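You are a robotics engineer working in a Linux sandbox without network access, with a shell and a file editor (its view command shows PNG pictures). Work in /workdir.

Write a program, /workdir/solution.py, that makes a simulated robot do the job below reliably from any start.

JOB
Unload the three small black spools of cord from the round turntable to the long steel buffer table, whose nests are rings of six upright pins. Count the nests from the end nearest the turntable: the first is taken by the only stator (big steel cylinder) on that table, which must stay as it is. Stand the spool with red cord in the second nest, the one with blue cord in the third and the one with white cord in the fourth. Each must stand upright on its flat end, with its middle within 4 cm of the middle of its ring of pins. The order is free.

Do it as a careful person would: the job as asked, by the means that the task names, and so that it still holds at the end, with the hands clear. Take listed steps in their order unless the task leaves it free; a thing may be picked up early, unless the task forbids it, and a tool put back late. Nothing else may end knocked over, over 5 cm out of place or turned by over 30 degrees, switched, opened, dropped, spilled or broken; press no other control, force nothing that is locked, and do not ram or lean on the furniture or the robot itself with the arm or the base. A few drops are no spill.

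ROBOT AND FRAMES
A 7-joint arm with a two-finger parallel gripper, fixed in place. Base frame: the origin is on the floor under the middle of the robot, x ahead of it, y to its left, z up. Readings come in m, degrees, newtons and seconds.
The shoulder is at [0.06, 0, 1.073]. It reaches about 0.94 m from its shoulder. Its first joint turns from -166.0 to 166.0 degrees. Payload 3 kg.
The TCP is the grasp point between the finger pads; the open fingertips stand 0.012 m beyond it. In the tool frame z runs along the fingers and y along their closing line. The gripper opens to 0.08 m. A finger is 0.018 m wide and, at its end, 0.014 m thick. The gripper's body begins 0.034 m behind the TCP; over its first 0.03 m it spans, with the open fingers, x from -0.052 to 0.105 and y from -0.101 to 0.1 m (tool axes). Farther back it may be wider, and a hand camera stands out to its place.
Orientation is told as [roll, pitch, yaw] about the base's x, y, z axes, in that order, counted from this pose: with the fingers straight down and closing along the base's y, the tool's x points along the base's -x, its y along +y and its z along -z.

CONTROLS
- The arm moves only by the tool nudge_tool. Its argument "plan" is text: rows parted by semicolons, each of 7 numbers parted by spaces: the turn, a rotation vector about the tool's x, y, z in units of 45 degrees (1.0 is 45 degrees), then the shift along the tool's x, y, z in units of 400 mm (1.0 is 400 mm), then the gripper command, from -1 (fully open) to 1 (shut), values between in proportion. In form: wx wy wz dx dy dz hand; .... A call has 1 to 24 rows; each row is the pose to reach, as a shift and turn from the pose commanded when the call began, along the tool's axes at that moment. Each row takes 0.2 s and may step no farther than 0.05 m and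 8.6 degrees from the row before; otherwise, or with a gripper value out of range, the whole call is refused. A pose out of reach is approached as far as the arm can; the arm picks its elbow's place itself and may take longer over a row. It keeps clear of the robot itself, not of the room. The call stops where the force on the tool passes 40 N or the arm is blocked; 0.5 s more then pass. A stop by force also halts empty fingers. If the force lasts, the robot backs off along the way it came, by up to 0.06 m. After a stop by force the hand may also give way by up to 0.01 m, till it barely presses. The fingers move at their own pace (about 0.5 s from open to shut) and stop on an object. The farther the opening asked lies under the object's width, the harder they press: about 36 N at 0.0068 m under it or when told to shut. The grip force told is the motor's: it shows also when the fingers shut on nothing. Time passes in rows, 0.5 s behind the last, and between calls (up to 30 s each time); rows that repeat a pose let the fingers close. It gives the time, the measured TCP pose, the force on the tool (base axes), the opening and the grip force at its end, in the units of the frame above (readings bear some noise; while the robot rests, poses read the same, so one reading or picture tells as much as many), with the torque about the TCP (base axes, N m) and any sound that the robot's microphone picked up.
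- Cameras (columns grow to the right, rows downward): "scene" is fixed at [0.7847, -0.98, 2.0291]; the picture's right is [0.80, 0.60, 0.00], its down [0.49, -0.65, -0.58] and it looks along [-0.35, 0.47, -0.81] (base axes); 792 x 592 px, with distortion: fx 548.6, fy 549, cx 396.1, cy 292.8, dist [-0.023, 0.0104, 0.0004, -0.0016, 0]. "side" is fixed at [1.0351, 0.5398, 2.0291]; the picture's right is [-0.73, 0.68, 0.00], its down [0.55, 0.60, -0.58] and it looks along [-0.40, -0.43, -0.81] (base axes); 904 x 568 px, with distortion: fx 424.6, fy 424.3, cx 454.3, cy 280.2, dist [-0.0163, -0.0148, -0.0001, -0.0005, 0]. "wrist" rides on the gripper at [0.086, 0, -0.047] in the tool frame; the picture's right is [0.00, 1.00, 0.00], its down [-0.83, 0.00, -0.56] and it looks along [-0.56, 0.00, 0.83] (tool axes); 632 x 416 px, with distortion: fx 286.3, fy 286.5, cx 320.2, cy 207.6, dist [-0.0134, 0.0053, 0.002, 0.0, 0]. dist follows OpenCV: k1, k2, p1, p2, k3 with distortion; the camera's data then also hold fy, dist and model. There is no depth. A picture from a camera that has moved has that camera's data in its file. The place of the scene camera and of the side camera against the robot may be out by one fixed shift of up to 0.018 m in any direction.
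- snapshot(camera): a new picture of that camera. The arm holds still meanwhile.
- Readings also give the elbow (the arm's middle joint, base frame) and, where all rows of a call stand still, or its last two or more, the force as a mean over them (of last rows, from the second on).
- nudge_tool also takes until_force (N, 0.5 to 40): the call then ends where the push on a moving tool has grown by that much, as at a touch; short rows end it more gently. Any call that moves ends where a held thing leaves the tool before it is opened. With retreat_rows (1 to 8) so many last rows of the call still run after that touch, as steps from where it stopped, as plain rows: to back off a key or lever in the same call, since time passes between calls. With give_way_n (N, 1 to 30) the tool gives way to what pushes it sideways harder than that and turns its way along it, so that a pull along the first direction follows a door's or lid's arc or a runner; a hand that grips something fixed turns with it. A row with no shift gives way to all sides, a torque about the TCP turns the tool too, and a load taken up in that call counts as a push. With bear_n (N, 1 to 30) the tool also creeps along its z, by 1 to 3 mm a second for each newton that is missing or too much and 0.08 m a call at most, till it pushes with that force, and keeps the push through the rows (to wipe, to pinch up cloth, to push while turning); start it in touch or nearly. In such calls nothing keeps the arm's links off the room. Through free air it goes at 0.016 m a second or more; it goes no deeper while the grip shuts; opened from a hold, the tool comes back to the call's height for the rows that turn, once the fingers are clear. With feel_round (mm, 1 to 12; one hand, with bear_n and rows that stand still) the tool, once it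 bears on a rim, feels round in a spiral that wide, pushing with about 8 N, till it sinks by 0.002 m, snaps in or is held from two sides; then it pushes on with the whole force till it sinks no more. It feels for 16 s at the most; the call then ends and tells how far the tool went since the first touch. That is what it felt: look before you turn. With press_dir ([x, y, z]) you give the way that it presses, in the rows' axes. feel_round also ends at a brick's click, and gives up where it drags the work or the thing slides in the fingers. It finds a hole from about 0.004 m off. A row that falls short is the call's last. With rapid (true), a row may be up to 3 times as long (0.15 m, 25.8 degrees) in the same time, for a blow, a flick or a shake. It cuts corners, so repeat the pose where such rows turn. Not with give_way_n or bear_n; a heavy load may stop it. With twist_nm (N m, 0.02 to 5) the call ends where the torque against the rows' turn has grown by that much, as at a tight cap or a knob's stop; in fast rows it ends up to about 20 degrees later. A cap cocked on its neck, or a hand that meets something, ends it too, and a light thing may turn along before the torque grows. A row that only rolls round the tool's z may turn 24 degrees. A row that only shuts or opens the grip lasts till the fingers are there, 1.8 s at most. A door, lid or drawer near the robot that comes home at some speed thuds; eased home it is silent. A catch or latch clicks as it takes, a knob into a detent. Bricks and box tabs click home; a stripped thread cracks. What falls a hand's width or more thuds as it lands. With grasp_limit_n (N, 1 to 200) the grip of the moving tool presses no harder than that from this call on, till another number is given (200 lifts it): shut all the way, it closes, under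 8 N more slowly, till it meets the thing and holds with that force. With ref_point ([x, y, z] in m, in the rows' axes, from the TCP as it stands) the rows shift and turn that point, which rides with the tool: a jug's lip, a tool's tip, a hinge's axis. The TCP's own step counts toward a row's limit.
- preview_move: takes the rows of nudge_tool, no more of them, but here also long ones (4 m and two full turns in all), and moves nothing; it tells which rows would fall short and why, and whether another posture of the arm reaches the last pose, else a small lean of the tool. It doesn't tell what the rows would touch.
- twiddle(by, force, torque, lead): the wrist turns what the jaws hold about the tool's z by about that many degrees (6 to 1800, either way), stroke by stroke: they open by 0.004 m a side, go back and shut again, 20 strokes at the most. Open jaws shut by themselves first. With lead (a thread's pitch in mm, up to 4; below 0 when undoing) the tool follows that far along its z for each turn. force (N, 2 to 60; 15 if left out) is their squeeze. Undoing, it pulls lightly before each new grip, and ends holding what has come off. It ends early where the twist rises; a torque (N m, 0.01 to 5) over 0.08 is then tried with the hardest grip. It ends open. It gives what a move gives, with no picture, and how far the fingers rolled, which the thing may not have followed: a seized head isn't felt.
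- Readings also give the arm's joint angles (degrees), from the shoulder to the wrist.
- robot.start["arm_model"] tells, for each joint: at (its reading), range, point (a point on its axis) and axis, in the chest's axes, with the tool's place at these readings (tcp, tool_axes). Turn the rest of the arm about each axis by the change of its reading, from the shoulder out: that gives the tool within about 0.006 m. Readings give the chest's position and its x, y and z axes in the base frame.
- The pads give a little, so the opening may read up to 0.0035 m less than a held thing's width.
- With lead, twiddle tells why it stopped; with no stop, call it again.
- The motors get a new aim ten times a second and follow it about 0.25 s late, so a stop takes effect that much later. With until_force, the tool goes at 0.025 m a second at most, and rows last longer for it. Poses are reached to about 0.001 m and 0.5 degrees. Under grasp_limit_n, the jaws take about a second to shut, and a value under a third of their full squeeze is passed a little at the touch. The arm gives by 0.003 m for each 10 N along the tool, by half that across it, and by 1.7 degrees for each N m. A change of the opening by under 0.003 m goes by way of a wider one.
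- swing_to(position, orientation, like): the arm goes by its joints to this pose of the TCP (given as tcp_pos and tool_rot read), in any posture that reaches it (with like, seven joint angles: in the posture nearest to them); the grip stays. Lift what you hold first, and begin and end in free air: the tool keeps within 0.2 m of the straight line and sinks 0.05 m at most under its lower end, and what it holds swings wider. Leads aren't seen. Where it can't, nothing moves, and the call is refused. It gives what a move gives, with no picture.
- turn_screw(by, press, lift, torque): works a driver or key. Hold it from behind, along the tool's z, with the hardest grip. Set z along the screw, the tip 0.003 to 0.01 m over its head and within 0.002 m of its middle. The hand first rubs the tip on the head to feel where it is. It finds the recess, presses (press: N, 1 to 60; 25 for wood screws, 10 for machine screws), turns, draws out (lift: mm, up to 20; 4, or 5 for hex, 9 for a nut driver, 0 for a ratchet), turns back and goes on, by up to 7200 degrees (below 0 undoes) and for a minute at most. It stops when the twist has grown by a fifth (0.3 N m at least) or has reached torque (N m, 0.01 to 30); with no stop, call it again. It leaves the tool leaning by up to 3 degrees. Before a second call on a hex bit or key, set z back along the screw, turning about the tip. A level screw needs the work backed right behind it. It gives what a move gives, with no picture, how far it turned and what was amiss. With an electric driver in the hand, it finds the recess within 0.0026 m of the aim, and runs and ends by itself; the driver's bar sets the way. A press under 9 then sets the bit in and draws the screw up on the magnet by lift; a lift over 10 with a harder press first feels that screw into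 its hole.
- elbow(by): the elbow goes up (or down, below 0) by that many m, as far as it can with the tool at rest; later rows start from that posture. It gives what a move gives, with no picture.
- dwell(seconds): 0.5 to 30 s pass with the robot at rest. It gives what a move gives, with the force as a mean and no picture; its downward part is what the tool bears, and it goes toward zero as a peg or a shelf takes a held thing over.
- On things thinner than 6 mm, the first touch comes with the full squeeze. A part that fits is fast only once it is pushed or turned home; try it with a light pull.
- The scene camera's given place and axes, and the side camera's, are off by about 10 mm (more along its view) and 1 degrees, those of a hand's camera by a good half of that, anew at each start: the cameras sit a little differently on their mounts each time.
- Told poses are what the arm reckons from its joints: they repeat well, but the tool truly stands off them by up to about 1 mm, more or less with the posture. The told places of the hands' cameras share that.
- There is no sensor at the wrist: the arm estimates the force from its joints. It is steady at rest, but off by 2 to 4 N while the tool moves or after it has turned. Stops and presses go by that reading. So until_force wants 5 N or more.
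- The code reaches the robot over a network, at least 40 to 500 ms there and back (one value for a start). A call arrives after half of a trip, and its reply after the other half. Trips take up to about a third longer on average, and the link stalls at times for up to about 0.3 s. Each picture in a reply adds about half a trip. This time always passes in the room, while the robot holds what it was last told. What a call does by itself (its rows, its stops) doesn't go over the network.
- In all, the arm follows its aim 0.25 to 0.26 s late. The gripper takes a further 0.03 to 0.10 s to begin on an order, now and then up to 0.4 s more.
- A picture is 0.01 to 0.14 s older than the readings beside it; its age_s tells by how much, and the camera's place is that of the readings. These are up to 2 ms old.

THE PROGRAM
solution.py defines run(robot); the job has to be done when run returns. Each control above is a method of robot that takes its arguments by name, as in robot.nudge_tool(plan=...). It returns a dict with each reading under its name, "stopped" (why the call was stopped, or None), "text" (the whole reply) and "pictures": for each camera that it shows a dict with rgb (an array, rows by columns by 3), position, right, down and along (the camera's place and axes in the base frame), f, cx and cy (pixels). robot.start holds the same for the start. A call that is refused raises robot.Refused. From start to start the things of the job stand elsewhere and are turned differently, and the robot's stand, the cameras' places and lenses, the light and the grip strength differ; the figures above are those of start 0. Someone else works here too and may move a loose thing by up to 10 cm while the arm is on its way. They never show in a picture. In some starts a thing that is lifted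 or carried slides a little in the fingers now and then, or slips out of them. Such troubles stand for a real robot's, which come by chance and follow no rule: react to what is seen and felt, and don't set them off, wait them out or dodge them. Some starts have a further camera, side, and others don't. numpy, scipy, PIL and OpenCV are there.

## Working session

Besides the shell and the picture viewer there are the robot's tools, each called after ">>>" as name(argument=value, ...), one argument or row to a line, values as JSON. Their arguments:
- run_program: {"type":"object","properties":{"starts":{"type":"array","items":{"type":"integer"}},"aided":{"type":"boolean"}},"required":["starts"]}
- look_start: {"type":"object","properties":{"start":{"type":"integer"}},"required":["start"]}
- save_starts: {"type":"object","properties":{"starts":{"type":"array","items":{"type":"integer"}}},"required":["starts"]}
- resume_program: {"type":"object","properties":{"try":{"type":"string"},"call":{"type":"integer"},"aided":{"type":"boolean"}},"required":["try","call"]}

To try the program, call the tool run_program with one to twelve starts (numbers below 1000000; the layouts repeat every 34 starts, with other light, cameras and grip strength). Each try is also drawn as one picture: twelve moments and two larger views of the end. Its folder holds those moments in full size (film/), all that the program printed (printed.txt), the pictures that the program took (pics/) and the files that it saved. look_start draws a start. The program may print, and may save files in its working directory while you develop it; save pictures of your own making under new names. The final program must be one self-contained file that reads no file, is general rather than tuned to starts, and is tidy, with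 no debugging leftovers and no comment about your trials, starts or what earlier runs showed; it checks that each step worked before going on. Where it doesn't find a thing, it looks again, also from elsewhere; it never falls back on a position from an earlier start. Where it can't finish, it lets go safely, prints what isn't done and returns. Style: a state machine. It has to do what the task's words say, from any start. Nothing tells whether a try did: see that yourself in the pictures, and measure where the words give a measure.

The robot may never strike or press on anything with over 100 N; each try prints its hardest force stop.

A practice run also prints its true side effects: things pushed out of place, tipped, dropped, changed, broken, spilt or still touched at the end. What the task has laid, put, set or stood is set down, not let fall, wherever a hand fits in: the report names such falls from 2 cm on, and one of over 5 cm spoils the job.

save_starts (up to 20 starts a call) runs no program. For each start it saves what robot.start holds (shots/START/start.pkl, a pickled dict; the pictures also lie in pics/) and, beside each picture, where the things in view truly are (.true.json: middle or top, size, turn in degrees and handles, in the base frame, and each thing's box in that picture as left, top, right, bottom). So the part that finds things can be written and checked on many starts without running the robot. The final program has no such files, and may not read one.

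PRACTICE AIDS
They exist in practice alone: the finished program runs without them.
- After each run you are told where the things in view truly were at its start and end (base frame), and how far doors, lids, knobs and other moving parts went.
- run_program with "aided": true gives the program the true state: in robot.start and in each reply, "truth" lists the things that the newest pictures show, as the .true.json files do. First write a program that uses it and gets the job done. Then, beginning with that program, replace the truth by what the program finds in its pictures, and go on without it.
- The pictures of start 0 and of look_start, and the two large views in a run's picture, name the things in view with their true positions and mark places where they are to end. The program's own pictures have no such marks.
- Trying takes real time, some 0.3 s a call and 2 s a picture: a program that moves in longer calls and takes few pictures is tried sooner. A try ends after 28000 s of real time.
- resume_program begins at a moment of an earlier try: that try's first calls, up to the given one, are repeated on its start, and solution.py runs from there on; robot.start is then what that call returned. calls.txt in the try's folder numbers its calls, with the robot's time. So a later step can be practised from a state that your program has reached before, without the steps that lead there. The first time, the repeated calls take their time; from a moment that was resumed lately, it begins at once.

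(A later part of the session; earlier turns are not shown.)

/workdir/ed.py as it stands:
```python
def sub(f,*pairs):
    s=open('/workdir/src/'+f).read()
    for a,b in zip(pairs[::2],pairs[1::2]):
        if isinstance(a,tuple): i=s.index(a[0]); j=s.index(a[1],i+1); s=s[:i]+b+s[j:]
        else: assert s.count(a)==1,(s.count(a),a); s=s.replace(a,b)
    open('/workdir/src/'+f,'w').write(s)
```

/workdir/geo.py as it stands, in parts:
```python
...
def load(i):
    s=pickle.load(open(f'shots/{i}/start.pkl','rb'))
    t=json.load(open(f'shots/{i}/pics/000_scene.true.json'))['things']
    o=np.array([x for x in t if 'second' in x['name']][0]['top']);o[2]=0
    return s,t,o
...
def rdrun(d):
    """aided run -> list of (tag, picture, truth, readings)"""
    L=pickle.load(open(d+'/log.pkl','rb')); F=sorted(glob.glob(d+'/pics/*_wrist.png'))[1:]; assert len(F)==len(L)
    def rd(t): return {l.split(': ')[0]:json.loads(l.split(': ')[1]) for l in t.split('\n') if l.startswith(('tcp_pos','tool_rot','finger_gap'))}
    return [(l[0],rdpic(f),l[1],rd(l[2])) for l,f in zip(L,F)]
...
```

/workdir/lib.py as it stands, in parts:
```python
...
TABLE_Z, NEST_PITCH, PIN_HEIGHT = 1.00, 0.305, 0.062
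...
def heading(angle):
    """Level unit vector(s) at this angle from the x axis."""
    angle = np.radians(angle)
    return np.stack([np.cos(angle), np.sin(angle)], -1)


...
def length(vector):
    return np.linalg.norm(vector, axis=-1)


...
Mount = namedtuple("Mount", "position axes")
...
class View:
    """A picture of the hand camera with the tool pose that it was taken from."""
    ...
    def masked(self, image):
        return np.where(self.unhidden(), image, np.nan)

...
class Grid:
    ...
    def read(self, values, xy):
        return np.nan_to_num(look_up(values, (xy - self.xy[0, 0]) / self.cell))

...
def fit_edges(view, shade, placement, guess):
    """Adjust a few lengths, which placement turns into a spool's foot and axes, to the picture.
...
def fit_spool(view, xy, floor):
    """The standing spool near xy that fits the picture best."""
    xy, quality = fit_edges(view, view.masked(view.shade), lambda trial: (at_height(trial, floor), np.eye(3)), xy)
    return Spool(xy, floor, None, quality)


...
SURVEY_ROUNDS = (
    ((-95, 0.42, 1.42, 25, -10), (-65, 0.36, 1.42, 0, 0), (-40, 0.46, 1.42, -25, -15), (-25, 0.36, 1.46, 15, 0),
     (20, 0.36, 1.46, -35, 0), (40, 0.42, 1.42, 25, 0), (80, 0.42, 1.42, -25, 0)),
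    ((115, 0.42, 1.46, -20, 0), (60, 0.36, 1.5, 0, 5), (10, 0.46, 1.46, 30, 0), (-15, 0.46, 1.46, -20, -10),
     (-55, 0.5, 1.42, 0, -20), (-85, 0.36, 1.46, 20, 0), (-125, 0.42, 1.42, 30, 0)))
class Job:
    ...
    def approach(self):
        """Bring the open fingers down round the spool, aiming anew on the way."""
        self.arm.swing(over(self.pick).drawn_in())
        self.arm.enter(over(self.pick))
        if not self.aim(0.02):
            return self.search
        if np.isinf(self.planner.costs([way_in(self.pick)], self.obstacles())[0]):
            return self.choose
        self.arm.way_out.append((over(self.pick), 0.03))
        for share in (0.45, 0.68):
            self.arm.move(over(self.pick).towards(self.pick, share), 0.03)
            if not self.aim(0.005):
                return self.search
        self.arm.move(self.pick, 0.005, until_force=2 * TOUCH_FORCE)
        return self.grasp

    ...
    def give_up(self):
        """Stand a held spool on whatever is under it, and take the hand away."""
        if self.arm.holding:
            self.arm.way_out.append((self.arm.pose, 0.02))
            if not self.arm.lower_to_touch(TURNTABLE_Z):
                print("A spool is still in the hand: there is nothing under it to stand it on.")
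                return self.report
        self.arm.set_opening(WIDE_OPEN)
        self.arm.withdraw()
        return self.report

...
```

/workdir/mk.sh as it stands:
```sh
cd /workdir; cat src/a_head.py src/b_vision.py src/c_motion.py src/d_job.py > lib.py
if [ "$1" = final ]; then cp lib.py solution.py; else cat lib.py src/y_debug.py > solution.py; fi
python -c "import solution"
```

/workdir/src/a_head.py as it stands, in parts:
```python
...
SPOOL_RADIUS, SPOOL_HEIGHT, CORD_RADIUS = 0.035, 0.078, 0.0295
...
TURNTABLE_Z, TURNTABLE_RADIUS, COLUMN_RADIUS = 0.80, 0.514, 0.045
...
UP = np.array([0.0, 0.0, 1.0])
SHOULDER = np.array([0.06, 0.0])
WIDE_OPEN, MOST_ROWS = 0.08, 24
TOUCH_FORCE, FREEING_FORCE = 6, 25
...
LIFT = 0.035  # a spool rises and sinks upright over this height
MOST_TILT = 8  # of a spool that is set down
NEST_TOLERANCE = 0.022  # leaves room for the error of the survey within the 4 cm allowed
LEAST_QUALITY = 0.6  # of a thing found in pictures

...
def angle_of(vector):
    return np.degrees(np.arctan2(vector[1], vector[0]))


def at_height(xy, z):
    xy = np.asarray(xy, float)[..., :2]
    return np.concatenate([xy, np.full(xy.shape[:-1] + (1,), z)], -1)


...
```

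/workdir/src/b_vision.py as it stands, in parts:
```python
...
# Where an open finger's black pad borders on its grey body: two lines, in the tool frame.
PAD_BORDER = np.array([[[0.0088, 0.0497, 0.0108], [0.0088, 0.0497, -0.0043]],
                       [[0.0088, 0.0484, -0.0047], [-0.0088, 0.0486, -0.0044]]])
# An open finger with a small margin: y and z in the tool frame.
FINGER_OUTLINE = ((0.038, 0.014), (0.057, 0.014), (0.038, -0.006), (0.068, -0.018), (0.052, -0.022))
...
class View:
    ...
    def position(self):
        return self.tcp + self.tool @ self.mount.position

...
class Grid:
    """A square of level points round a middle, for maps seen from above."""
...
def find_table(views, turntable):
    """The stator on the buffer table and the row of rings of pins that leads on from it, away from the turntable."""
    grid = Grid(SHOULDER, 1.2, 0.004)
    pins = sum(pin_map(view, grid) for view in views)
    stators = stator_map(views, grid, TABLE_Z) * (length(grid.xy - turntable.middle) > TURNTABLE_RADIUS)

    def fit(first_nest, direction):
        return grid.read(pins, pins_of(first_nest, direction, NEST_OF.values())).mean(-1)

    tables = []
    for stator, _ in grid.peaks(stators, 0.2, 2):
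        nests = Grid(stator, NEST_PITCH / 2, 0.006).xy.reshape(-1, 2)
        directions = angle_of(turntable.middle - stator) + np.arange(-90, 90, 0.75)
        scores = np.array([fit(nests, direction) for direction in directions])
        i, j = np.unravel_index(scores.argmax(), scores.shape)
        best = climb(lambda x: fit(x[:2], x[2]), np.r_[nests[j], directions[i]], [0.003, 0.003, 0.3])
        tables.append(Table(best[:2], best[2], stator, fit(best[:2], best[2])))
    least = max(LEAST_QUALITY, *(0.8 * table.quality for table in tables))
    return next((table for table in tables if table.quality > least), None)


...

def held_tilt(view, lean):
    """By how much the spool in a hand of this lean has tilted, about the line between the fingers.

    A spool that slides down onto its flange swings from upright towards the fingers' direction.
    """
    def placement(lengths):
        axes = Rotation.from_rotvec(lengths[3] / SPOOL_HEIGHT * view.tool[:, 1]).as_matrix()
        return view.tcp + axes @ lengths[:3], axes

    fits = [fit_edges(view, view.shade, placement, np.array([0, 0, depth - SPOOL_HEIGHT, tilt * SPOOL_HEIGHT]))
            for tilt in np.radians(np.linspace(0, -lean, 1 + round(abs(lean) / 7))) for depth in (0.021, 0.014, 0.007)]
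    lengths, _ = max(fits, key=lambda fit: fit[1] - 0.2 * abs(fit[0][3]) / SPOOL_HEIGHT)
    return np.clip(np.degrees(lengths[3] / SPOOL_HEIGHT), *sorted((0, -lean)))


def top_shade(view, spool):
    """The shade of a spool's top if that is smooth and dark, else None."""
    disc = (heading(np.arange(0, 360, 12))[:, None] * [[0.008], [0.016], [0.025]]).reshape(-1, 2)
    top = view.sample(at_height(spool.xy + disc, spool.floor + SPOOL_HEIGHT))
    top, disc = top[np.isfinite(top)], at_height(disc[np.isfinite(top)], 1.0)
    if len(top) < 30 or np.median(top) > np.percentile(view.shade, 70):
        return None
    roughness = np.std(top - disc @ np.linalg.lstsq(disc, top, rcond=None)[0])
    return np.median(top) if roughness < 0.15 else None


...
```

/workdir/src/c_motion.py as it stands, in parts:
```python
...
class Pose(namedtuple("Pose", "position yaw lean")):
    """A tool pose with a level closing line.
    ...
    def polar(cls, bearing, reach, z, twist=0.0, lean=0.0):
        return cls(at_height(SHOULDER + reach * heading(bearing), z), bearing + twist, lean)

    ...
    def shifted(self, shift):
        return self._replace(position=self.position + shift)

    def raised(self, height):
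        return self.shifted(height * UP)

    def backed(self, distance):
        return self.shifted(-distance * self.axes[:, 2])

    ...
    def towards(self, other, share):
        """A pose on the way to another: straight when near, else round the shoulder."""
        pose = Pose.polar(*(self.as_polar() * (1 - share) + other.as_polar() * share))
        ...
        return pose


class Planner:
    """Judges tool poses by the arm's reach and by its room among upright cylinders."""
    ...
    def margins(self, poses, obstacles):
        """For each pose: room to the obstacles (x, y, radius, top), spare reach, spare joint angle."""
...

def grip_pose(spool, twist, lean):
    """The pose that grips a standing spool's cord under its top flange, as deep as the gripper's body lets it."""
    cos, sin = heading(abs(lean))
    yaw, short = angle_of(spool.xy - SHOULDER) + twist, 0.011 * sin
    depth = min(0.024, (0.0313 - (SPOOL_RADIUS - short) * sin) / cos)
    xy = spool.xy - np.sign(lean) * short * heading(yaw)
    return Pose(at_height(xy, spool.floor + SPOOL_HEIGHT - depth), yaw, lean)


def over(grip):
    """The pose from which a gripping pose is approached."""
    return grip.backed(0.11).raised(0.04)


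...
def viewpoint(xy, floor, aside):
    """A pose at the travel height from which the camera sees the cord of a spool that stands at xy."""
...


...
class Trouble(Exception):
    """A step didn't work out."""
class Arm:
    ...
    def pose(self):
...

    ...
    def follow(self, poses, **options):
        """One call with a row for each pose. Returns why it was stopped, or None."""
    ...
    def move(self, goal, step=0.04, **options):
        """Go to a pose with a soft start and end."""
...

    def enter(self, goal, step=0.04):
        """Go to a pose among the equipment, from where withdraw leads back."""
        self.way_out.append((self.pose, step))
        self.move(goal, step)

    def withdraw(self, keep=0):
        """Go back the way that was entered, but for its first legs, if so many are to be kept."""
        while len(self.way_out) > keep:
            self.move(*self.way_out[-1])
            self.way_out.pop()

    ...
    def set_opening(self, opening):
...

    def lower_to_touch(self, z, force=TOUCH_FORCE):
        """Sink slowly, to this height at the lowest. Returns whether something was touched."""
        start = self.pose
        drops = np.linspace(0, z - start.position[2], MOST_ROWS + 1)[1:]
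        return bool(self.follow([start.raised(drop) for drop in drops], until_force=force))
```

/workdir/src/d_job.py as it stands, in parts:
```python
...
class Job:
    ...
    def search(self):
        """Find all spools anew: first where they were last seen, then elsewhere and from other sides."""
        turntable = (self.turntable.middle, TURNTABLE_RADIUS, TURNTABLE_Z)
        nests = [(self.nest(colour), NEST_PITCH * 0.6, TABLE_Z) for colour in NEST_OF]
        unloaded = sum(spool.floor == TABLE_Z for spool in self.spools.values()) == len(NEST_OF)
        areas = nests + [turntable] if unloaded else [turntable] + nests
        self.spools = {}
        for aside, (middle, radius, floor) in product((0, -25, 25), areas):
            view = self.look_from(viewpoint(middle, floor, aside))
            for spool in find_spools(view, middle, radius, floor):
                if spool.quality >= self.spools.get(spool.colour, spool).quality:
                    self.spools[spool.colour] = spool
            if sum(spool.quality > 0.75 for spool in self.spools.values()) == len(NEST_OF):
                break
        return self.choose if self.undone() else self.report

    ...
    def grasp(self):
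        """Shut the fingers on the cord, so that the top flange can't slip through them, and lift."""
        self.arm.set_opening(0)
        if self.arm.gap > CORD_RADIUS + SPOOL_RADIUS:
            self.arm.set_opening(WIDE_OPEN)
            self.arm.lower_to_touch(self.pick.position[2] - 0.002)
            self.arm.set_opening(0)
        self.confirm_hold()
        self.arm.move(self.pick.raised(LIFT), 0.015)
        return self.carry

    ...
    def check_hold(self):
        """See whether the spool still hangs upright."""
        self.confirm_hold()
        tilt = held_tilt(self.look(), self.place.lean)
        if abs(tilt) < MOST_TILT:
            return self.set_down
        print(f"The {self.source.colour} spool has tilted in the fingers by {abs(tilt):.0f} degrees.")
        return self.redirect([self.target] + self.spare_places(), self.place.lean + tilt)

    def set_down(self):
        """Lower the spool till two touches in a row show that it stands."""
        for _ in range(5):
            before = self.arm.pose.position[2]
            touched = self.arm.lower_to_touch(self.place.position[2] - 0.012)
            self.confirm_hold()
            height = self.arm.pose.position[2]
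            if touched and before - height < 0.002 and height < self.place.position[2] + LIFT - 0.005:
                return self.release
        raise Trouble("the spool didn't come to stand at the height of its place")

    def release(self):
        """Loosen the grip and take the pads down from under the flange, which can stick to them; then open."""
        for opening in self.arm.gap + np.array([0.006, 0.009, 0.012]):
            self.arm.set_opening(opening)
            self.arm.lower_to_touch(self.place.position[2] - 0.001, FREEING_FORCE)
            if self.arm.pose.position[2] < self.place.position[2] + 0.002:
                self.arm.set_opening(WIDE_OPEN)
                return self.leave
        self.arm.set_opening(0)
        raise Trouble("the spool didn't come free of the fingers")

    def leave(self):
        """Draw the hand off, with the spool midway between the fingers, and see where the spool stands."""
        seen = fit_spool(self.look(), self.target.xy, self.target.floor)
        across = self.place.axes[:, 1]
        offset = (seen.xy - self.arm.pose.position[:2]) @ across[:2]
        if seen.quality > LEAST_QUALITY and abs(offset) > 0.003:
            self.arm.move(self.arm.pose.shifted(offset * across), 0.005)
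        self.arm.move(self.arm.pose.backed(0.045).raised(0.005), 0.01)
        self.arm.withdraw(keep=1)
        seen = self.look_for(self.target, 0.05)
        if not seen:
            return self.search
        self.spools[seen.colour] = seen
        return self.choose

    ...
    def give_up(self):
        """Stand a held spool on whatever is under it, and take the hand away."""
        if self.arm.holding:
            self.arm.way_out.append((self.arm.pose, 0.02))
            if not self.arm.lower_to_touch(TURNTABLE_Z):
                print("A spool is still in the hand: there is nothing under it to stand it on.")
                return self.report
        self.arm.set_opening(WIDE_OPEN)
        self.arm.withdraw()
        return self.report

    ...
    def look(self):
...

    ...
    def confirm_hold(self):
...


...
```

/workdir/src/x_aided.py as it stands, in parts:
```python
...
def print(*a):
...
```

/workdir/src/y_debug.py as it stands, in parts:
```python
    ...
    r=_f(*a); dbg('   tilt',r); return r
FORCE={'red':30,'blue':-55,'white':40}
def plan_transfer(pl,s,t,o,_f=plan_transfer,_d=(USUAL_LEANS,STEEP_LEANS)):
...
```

```bash
cd /workdir && cat > inh.py <<'E'
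import sys,glob,re,ast,numpy as np
from lib import heading
for d in sorted(glob.glob(sys.argv[1])):
    L=open(d+'/log.txt').read().split('\n'); st=None; rows=[]
    def flush():
        if rows and abs(lean)>=float(sys.argv[2]):
            keep=rows[:2]
            for r in rows[2:]:
                if abs(np.array(r)-keep[-1]).max()>1.9: keep.append(r)
            print(d[5:],name,lean,' '.join('(%.1f,%.0f,t%d)'%r for r in keep))
        rows.clear()
    for l in L:
        if l.startswith('=='):
            st=l.split()[1]
            if st in('check_hold','recover'): flush()
            if st=='approach': w=l.replace('[',' ').replace(']',' ').split(); name=w[2]; lean=float(w[7])
            if st=='grasp': rows[:]=rows[-1:]
        elif ' gap ' in l: b=[ast.literal_eval(x) for x in re.findall(r'\[[-0-9., ]+\]',l)]
        elif l.startswith('        T [(') and st in('approach','grasp','carry'):
            c,t=min(ast.literal_eval(l[10:]),key=lambda x:np.linalg.norm(np.array(x[0])-b[0]))
            e=(np.array(c)-b[0])*1000
            rows.append((e[:2]@heading(b[1][2])*(np.sign(lean) or 1),e[2]+39,t))
E
python inh.py 'runs/0[01][6780]*' 20 2>&1 | grep -v 006_start11; python - <<'E'
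import geo,glob,cv2,numpy as np
ims=[cv2.resize(p['rgb'][...,::-1],(480,320)) for d in ('25','31') for tag,p,tr,r in geo.rdrun('runs/010_start'+d) if tag=='check_hold']
p=[p for tag,p,tr,r in geo.rdrun('runs/008_start27') if tag=='approach'][3]['rgb'][...,::-1]
ims.append(cv2.resize((255*(p[290:416,40:230]/255.)**.5).astype(np.uint8),(480,320),interpolation=cv2.INTER_CUBIC)); print(len(ims))
cv2.imwrite('v/ov.png',np.vstack([np.hstack(ims[k:k+3]) for k in (0,3,6)]))
E
```

```text
007_start0 white -45.0 (6.8,17,t0) (6.9,17,t0)
007_start11 white -20.0 (3.0,22,t0) (2.9,22,t0) (10.4,14,t13)
007_start2 white -30.0 (4.5,18,t0) (3.9,18,t0)
008_start18 blue 20.0 (4.4,22,t0) (4.5,22,t0) (7.2,12,t5)
008_start18 white -20.0 (3.0,22,t0) (2.5,21,t0) (8.4,12,t10)
008_start18 white -20.0 (8.4,12,t9) (8.8,11,t9) (4.3,11,t0)
008_start19 white 20.0 (5.7,22,t0) (5.8,22,t0) (6.2,12,t1)
008_start20 white -30.0 (3.9,19,t0) (3.8,19,t0) (5.2,13,t2) (7.1,13,t5)
008_start21 white -20.0 (2.6,22,t0) (2.6,22,t0)
008_start22 white -30.0 (4.5,19,t0) (4.6,19,t0) (4.0,16,t0) (4.8,13,t2)
008_start23 white -35.0 (5.4,18,t0) (4.5,18,t0)
008_start24 white -20.0 (2.5,22,t0) (2.6,22,t0)
008_start25 white -35.0 (5.9,18,t0) (6.0,18,t0) (3.4,15,t4)
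008_start26 white -20.0 (3.1,21,t0) (2.8,21,t0)
008_start27 red 20.0 (4.7,23,t0) (5.4,23,t0) (7.8,12,t4)
008_start27 blue -40.0 (7.0,17,t0) (7.0,17,t0)
008_start27 white -30.0 (4.3,19,t0) (4.4,19,t0) (5.9,14,t0)
008_start28 white -35.0 (4.8,19,t0) (4.9,18,t0)
008_start29 white -20.0 (4.0,22,t0) (3.9,22,t0)
010_start19 red 30.0 (9.0,19,t0) (8.3,19,t0) (8.2,15,t1)
010_start19 blue -55.0 (9.2,18,t0) (9.2,17,t0) (8.1,14,t3) (6.1,13,t11) (7.1,13,t13)
010_start19 blue -55.0 (6.5,13,t13) (6.8,13,t13) (6.7,10,t21)
010_start19 blue -55.0 (55.3,-64,t0)
010_start19 white 40.0 (12.3,17,t0) (12.2,17,t0) (9.6,14,t4) (9.1,13,t9) (8.6,12,t13)
010_start20 red 30.0 (7.9,19,t0) (7.9,19,t0) (1.8,13,t11) (2.8,13,t13) (5.1,13,t15) (20.3,-21,t90)
010_start20 blue -55.0 (6.9,17,t0) (7.2,17,t0) (7.4,16,t2) (7.4,13,t7) (6.1,13,t9)
010_start20 white 40.0 (9.4,17,t0) (10.2,17,t0) (9.8,17,t2) (8.5,13,t9) (7.6,12,t17)
010_start25 red -20.0 (2.3,22,t0) (2.2,22,t0)
010_start25 blue -55.0 (8.1,16,t0) (8.2,16,t0) (-6.6,15,t23) (-3.7,12,t29) (-2.0,10,t32)
010_start25 white 40.0 (10.8,17,t0) (11.3,17,t0) (-4.0,13,t26) (1.2,11,t28) (4.1,8,t32)
010_start31 red 30.0 (7.9,20,t0) (7.9,20,t0)
010_start31 blue -55.0 (8.1,17,t0) (9.1,17,t0)
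010_start31 blue -55.0 (8.5,18,t0) (8.8,17,t0) (-5.4,16,t33)
010_start31 white 40.0 (11.2,17,t0) (11.6,17,t0)
010_start31 white 40.0 (11.5,17,t0) (11.4,18,t0) (7.0,16,t10)
9
```

View /workdir/v/ov.png

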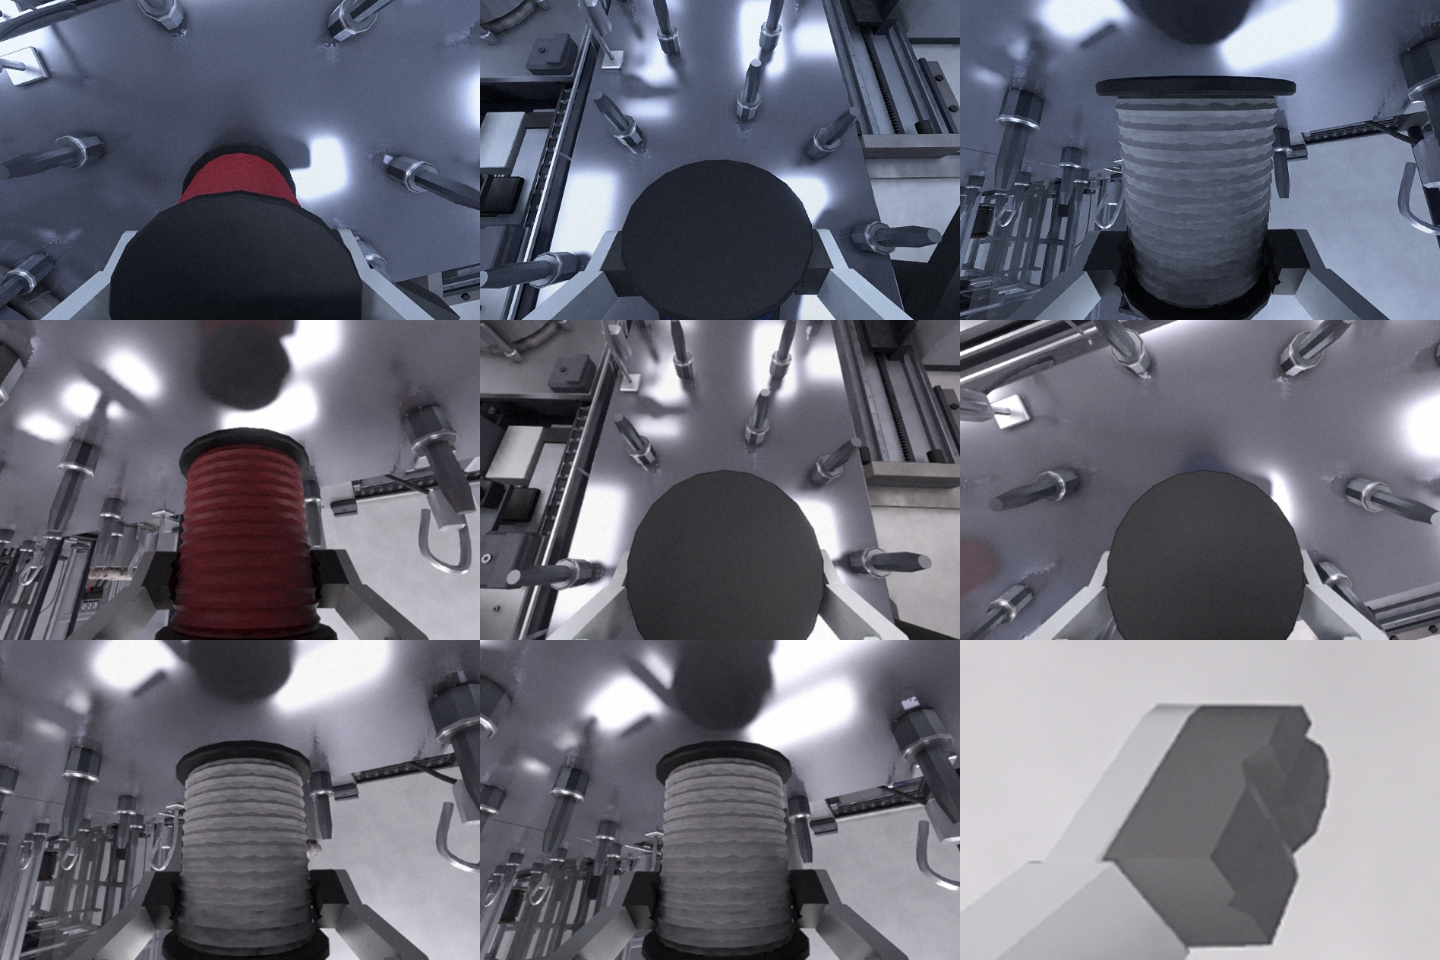

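```bash
cd /workdir && cat > taim.py <<'E'
import lib,geo,glob,sys,pickle,collections
from lib import *
E=collections.defaultdict(list)
for d in sorted(glob.glob('runs/008*')+glob.glob('runs/010*')+glob.glob('runs/007*')):
    m=Mount(*pickle.load(open(d+'/mount.pkl','rb'))); k=0
    for tag,p,tr,r in geo.rdrun(d):
        if tag!='approach': k=0; continue
        v=View(p,r,m); a=v.tcp+v.tool[:,2]*[.11,.06,.035][k]; c=np.array(min([x['centre'] for x in tr if 'spool' in x['name']],key=lambda x:length(x[:2]-a[:2]))); fl=.8 if c[2]<.9 else 1.
        s=fit_spool(v,c[:2],fl); x,q=fit_edges(v,v.masked(v.shade),lambda t:(t,np.eye(3)),np.r_[c[:2],fl]); h=heading(r['tool_rot'][2])
        if length(s.xy-c[:2])<.008: E[(int(round(-r['tool_rot'][1]/10)*10),k)].append(((s.xy-c[:2])@h*1e3,(x[:2]-c[:2])@h*1e3,(x[2]-fl)*1e3,s.quality))
        k+=1
np.set_printoptions(precision=1)
for k in sorted(E): e=np.array(E[k]); print(k,len(e),e.mean(0)[:3],e.std(0)[:3],'%.2f'%e[:,3].min())
E
python taim.py
```

```text
(-60, 0) 4 [-0.9 -0.2  1.6] [0.5 0.5 0.4] 0.99
(-60, 1) 2 [-1.6 -1.2  1.4] [0.3 0.1 0.4] 0.96
(-50, 1) 2 [-0.4 -0.1  1. ] [0.  0.2 0.5] 0.95
(-50, 2) 4 [-1.  -0.9  0.8] [0.5 0.5 0.5] 0.98
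(-40, 0) 3 [-1.9 -1.2  2.4] [0.3 0.5 0.5] 0.88
(-40, 1) 4 [-1.4 -1.4  2. ] [0.3 0.3 0.8] 0.73
(-40, 2) 5 [-0.9 -1.2  1.3] [0.3 0.5 1. ] 0.62
(-30, 0) 6 [-1.  -0.9  0.7] [0.3 0.3 0.9] 0.98
(-30, 1) 5 [-1.2 -1.2  0.8] [0.4 0.5 0.6] 0.98
(-30, 2) 4 [-1.2 -1.2  0.6] [0.3 0.3 0.7] 0.97
(-20, 0) 7 [-0.9 -0.9 -0.3] [0.4 0.4 0.6] 0.98
(-20, 1) 7 [-1.  -1.   0.1] [0.4 0.4 0.9] 0.90
(-20, 2) 7 [-1.  -0.9 -0.2] [0.3 0.2 0.6] 0.93
(-10, 0) 10 [-0.7 -0.7  0.2] [0.4 0.3 0.8] 0.86
(-10, 1) 10 [-0.7 -0.9  0.5] [0.5 0.4 0.5] 0.92
(-10, 2) 10 [-1.  -1.1  0.3] [0.5 0.5 0.5] 0.97
(0, 0) 17 [-1.2 -1.2  0.1] [0.7 0.6 0.8] 0.88
(0, 1) 17 [-1.4 -1.4  0.1] [0.6 0.5 0.6] 0.95
(0, 2) 17 [-1.6 -1.7  0.1] [0.8 0.6 0.5] 0.91
(10, 0) 7 [-1.7 -1.9  0.4] [0.8 0.6 0.7] 0.91
(10, 1) 6 [-2.1 -2.3  0.3] [0.6 0.4 0.5] 0.95
(10, 2) 6 [-2.3 -2.5  0.2] [0.6 0.6 0.4] 0.93
(20, 0) 3 [-0.3 -1.2  1.3] [0.3 0.2 0.2] 0.99
(20, 1) 3 [-1.  -1.7  0.8] [0.3 0.2 0.4] 0.95
(20, 2) 3 [-0.8 -1.6  0.8] [0.3 0.3 0.3] 0.87
(30, 0) 4 [-2.  -2.7  0.8] [1.  0.9 0.7] 0.82
(30, 1) 4 [-2.1 -2.8  0.6] [0.4 1.  0.7] 0.81
(30, 2) 3 [-2.6 -3.6  1.1] [0.4 0.5 0.3] 0.63
(40, 0) 4 [-1.8 -3.1  1. ] [1.1 0.5 0.5] 0.98
(40, 1) 4 [-2.7 -3.3  0.6] [1.2 0.7 0.6] 0.86
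(40, 2) 4 [-3.6 -2.  -1.2] [1.  0.8 0.2] 0.61
```

```bash
cd /workdir && python - <<'E'
from ed import sub
sub('a_head.py',("PINS = ","\nUP ="),'''PINS = np.array([[0.103, 0.059], [0.005, 0.119], [-0.072, 0.094], [-0.114, 0.032],
                 [-0.087, -0.078], [0.021, -0.117], [0.108, -0.047]])
''',"MOST_TILT = 8 ","MOST_TILT = 12 ")
sub('b_vision.py',("PAD_BORDER = ","# An open finger"),'''PAD_BORDER = np.array([[[0.0075, 0.0497, 0.0108], [0.0075, 0.0497, -0.0043]],
                       [[0.0075, 0.0484, -0.0047], [-0.01, 0.0486, -0.0044]]])
''',
("def held_tilt","def top_shade"),'''def held_tilt(view, foot, lean):
    """By how much a spool, gripped upright at this lean with its foot so far from the TCP, has tilted since.

    As it slides down onto its flange, a spool can swing into line with the fingers.
    """
    def placement(lengths):
        axes = Rotation.from_rotvec(lengths[3] / SPOOL_HEIGHT * view.tool[:, 1]).as_matrix()
        return view.tcp + axes @ lengths[:3], axes

    fits = [fit_edges(view, view.shade, placement, np.r_[foot - slide * UP, tilt * SPOOL_HEIGHT])
            for tilt in np.radians(np.linspace(0, -lean, 1 + round(abs(lean) / 7))) for slide in (0, 0.006, 0.012)]
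    lengths, quality = max(fits, key=lambda fit: fit[1] - 0.2 * abs(fit[0][3]) / SPOOL_HEIGHT)
    return np.clip(np.degrees(lengths[3] / SPOOL_HEIGHT), *sorted((0, -lean))) if quality > GOOD_QUALITY else 0.0


''')
sub('a_head.py',"LEAST_QUALITY = 0.6 ","LEAST_QUALITY, GOOD_QUALITY = 0.6, 0.8 ")
sub('c_motion.py',("def grip_pose","    xy = spool.xy - np.sign"),'''def grip_pose(spool, twist, lean):
    """The pose that grips a standing spool's cord under its top flange, as deep as the gripper's body lets it.

    The pads lie on the spool's axis, or as far short of it as it takes to get them under the flange.
    """
    cos, sin = heading(abs(lean))
    yaw, short = angle_of(spool.xy - SHOULDER) + twist, PAD_MIDDLE * sin
    depth = np.clip((FINGER_ROOM - (SPOOL_RADIUS - short) * sin) / cos, 0.016, 0.024)
    if lean:
        short = max(short, SPOOL_RADIUS - (FINGER_ROOM - depth * cos) / sin)
''',
("    def lower_to_touch","until_force=force))"),'''    def feel_towards(self, goal, force=TOUCH_FORCE):
        """Go slowly towards a pose. Returns whether something was touched on the way."""
        start = self.pose
        shares = np.linspace(0, 1, MOST_ROWS + 1)[1:]
        return bool(self.follow([start.towards(goal, share) for share in shares], ''')
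sub('a_head.py',"WIDE_OPEN, MOST_ROWS","PAD_MIDDLE, FINGER_ROOM = 0.004, 0.0318  # beyond the TCP; free between the fingers behind it\nWIDE_OPEN, MOST_ROWS")
sub('d_job.py',"self.arm.lower_to_touch(self.pick.position[2] - 0.002)","self.arm.feel_towards(self.pick.backed(0.003).raised(-0.005))",
"held_tilt(self.look(), self.place.lean)","held_tilt(self.look(), at_height(self.target.xy, self.target.floor) - self.place.position, self.place.lean)",
"spool.quality > 0.75","spool.quality > GOOD_QUALITY",
"self.arm.lower_to_touch(TURNTABLE_Z)","self.arm.feel_towards(self.arm.pose.raised(TURNTABLE_Z - self.arm.pose.position[2]))",
("    def set_down","    def leave"),'''    def set_down(self):
        """Lower the spool till it touches; a second touch confirms the first."""
        touches = [self.arm.feel_towards(self.place.raised(-0.012)) for _ in range(2)]
        self.confirm_hold()
        if not all(touches) or self.arm.pose.position[2] > self.place.position[2] + LIFT - 0.005:
            raise Trouble("the spool didn't come to stand at the height of its place")
        return self.release

    def release(self):
        """Loosen the grip and take the pads down from under the flange, which can stick to them; then open."""
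        for play in (0.006, 0.009, 0.012):
            self.arm.set_opening(max(self.arm.gap + 0.003, 2 * CORD_RADIUS + play - 0.001))
            goal = self.place.shifted(-play * at_height(self.place.axes[:, 2], 0.0))
            self.arm.feel_towards(goal.raised(-0.001), FREEING_FORCE)
            if self.arm.pose.position[2] < goal.position[2] + 0.002:
                break
        self.arm.set_opening(WIDE_OPEN)
        return self.leave

''')
E
sh mk.sh
```

```text
(no output)
```

>>> run_program(
  starts=[19,20,31,25],
  aided=true,
)

```text
start 19: the program ran to its end; ended at 198 s after 108 calls; force stops 0; side effects: none; picture: runs/011_start19/film.png
truly, at the start (base frame, m): lacing cord spool middle [0.564, 0.401, 0.839], turned -132.0 degrees; buffer table second nest top [0.525, -0.369, 1.0], turned 45.0 degrees; lacing cord spool middle [0.316, 0.523, 0.839], turned -142.0 degrees; buffer table third nest top [0.309, -0.585, 1.0], turned 45.0 degrees; lacing cord spool middle [0.544, 0.699, 0.839], turned 34.0 degrees; buffer table fourth nest top [0.093, -0.8, 1.0], turned 45.0 degrees; stator middle [0.698, -0.233, 1.152], turned -41.0 degrees
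truly, at the end (base frame, m): lacing cord spool middle [0.521, -0.362, 1.039], turned -119.0 degrees; buffer table second nest top [0.525, -0.369, 1.0], turned 45.0 degrees; lacing cord spool middle [0.306, -0.58, 1.039], turned 49.0 degrees; buffer table third nest top [0.309, -0.585, 1.0], turned 45.0 degrees; lacing cord spool middle [0.092, -0.798, 1.039], turned -96.0 degrees; buffer table fourth nest top [0.093, -0.8, 1.0], turned 45.0 degrees; stator middle [0.698, -0.233, 1.152], turned -41.0 degrees
truly, parts that move: rotary table turns from 0 (shut) to 360 (open) degrees: 0 at the start, 0 to 0 on the way, 0 at the end
Done: all three spools stand in their nests.

start 20: the program ran to its end; ended at 255 s after 113 calls; force stops 0; side effects: none; picture: runs/011_start20/film.png
truly, at the start (base frame, m): lacing cord spool middle [0.401, 0.566, 0.839], turned -137.0 degrees; buffer table second nest top [0.454, -0.298, 1.0], turned 45.0 degrees; lacing cord spool middle [0.298, 0.607, 0.839], turned 91.0 degrees; buffer table third nest top [0.238, -0.514, 1.0], turned 45.0 degrees; lacing cord spool middle [0.476, 0.747, 0.839], turned -92.0 degrees; buffer table fourth nest top [0.022, -0.73, 1.0], turned 45.0 degrees; stator middle [0.716, -0.164, 1.152], turned -150.0 degrees
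truly, at the end (base frame, m): lacing cord spool middle [0.451, -0.292, 1.039], turned 52.0 degrees; buffer table second nest top [0.454, -0.298, 1.0], turned 45.0 degrees; lacing cord spool middle [0.236, -0.509, 1.039], turned -90.0 degrees; buffer table third nest top [0.238, -0.514, 1.0], turned 45.0 degrees; lacing cord spool middle [0.016, -0.723, 1.039], turned 151.0 degrees; buffer table fourth nest top [0.022, -0.73, 1.0], turned 45.0 degrees; stator middle [0.716, -0.164, 1.152], turned -150.0 degrees
truly, parts that move: rotary table turns from 0 (shut) to 360 (open) degrees: 0 at the start, 0 to 0 on the way, 0 at the end
Done: all three spools stand in their nests.

start 31: the program ran to its end; ended at 214 s after 110 calls; force stops 0; side effects: none; picture: runs/011_start31/film.png
truly, at the start (base frame, m): lacing cord spool middle [0.489, 0.345, 0.839], turned 76.0 degrees; buffer table second nest top [0.454, -0.369, 1.0], turned 45.0 degrees; lacing cord spool middle [0.194, 0.583, 0.839], turned -70.0 degrees; buffer table third nest top [0.238, -0.585, 1.0], turned 45.0 degrees; lacing cord spool middle [0.46, 0.688, 0.839], turned 17.0 degrees; buffer table fourth nest top [0.023, -0.8, 1.0], turned 45.0 degrees; stator middle [0.588, -0.084, 1.152], turned 43.0 degrees
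truly, at the end (base frame, m): lacing cord spool middle [0.453, -0.364, 1.039], turned -36.0 degrees; buffer table second nest top [0.454, -0.369, 1.0], turned 45.0 degrees; lacing cord spool middle [0.237, -0.58, 1.039], turned 100.0 degrees; buffer table third nest top [0.238, -0.585, 1.0], turned 45.0 degrees; lacing cord spool middle [0.022, -0.797, 1.039], turned -120.0 degrees; buffer table fourth nest top [0.023, -0.8, 1.0], turned 45.0 degrees; stator middle [0.588, -0.084, 1.152], turned 43.0 degrees
truly, parts that move: rotary table turns from 0 (shut) to 360 (open) degrees: -0 at the start, -0 to -0 on the way, -0 at the end
Done: all three spools stand in their nests.

start 25: the program ran to its end; ended at 200 s after 110 calls; force stops 0; side effects: none; picture: runs/011_start25/film.png
truly, at the start (base frame, m): lacing cord spool middle [0.48, 0.638, 0.839], turned 138.0 degrees; buffer table second nest top [0.489, -0.263, 1.0], turned 45.0 degrees; lacing cord spool middle [0.236, 0.74, 0.839], turned 143.0 degrees; buffer table third nest top [0.274, -0.479, 1.0], turned 45.0 degrees; lacing cord spool middle [0.51, 0.74, 0.839], turned -34.0 degrees; buffer table fourth nest top [0.058, -0.694, 1.0], turned 45.0 degrees; stator middle [0.622, 0.007, 1.152], turned 177.0 degrees
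truly, at the end (base frame, m): lacing cord spool middle [0.49, -0.259, 1.039], turned 171.0 degrees; buffer table second nest top [0.489, -0.263, 1.0], turned 45.0 degrees; lacing cord spool middle [0.273, -0.475, 1.039], turned -60.0 degrees; buffer table third nest top [0.274, -0.479, 1.0], turned 45.0 degrees; lacing cord spool middle [0.052, -0.687, 1.039], turned -130.0 degrees; buffer table fourth nest top [0.058, -0.694, 1.0], turned 45.0 degrees; stator middle [0.622, 0.007, 1.152], turned 177.0 degrees
truly, parts that move: rotary table turns from 0 (shut) to 360 (open) degrees: 0 at the start, 0 to 0 on the way, -0 at the end
Done: all three spools stand in their nests.
```

```bash
cd /workdir && python ana.py 'runs/011*'; python rel.py 'runs/011*' 4; python inh.py 'runs/011*' 20
```

```text
011_start19 r L30 r31/1 ref b L-55 r44/15 ref tilt7 w L40 r18/7 ref
011_start20 r L30 r22/2 b L-55 r44/18 ref w L40 r18/10 ref SLIDE2,t5@z1.19
011_start25 r L30 r31/11 b L-55 r44/16 ref w L40 r18/12 ref SLIDE1,t4@z1.42 SLIDE0,t8@z1.19
011_start31 r L30 r39/7 ref b L-55 r44/18 ref w L40 r18/11 ref
011_start20 white40. s g57 z68 (6,-0,4) t7|s g57 z68 (5,0,4) t7|r g65 z68 (4,-5,2) t4|r g64 z65 (3,-4,1) t1|r g67 z65 (3,-5,1) t1|r g67 z62 (2,-4,-0) t0|r g80 z62 (2,-4,-0) t0|l g80 z62 (2,-4,-0) t0|l g80 z102 (2,-4,-0) t0
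011_start25 white40. s g57 z67 (5,-1,4) t7|s g57 z68 (4,-1,4) t8|r g65 z67 (3,-5,2) t4|r g64 z63 (0,-4,-0) t0|r g80 z63 (0,-4,-0) t0|l g80 z63 (0,-4,-0) t0|l g80 z103 (0,-4,-0) t0
011_start19 red 30.0 (4.2,18,t0) (3.3,17,t0)
011_start19 blue -55.0 (7.8,16,t0) (7.7,16,t0)
011_start19 white 40.0 (5.5,15,t0) (5.5,15,t0) (7.6,14,t1)
011_start20 red 30.0 (2.4,18,t0) (2.7,17,t0)
011_start20 blue -55.0 (7.0,16,t0) (7.2,16,t0)
011_start20 white 40.0 (4.5,16,t0) (4.6,17,t0) (5.8,15,t1) (5.5,14,t5) (4.7,14,t7)
011_start25 red 30.0 (4.2,17,t0) (3.4,17,t0)
011_start25 blue -55.0 (6.9,16,t0) (6.6,16,t0)
011_start25 white 40.0 (4.9,16,t0) (4.9,16,t0) (5.5,15,t4) (4.8,15,t8)
011_start31 red 30.0 (2.8,18,t0) (2.8,18,t0)
011_start31 blue -55.0 (7.0,16,t0) (7.0,17,t0)
011_start31 white 40.0 (5.7,17,t0) (5.7,16,t0)
```

```bash
cd /workdir && python - <<'E'
from ed import sub
sub('y_debug.py',"FORCE={'red':30,'blue':-55,'white':40}","FORCE={}")
sub('b_vision.py',"        nests = Grid(stator, NEST_PITCH / 2, 0.006).xy.reshape(-1, 2)\n","        nests = Grid(stator, NEST_PITCH / 2, 0.006).xy\n        nests = nests[length(nests - stator) < NEST_PITCH / 2]\n")
sub('c_motion.py',("    def enter(","    def withdraw"),'''    def mark_way_out(self, step):
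        self.way_out.append((self.pose, step))

    def enter(self, goal, step=0.04):
        """Go to a pose among the equipment, from where withdraw leads back."""
        self.mark_way_out(step)
        self.move(goal, step)

''')
sub('d_job.py',"self.arm.way_out.append((over(self.pick), 0.03))","self.arm.mark_way_out(0.03)","self.arm.way_out.append((self.arm.pose, 0.02))","self.arm.mark_way_out(0.02)")
E
sh mk.sh; python - <<'E'
from lib import *
import geo
W=[]
for k in range(34):
    s,T,o=geo.load(k); o=o[:2]; pl=Planner(s); eu,ev=heading(45),heading(135); room=lambda u,v:o+u*eu+v*ev
    st=np.array([x for x in T if 'stator' in x['name']][0]['centre'][:2]); obs=[(*st,.12,1.304),(*room(.897,.728),.045,1.6)]
    P=[viewpoint(xy,f,a) for xy,f in [(room(.897,.728),.8)]+[(room(-.305*i,0),1.) for i in range(3)] for a in (0,-25,25)]
    W.append([m.min() for m in pl.margins(P,obs)]+[m.min() for R in SURVEY_ROUNDS for m in pl.margins([Pose.polar(*p) for p in R],obs)])
print(np.min(W,0)); print(pl.margins([Pose.polar(*p) for p in SURVEY_ROUNDS[1]],obs))
E
```

```text
[ 0.1052  0.0501 38.565   0.1371  0.0109 40.8272  0.109  -0.0527  8.0563]
(array([0.4874, 0.4592, 0.1839, 0.16  , 0.2781, 0.4635, 0.4649]), array([ 0.0388,  0.0441,  0.0185, -0.0108, -0.0522,  0.0661,  0.0735]), array([48.9895, 56.5676, 46.9153, 29.5737,  8.0563, 58.1514, 39.0104]))
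```

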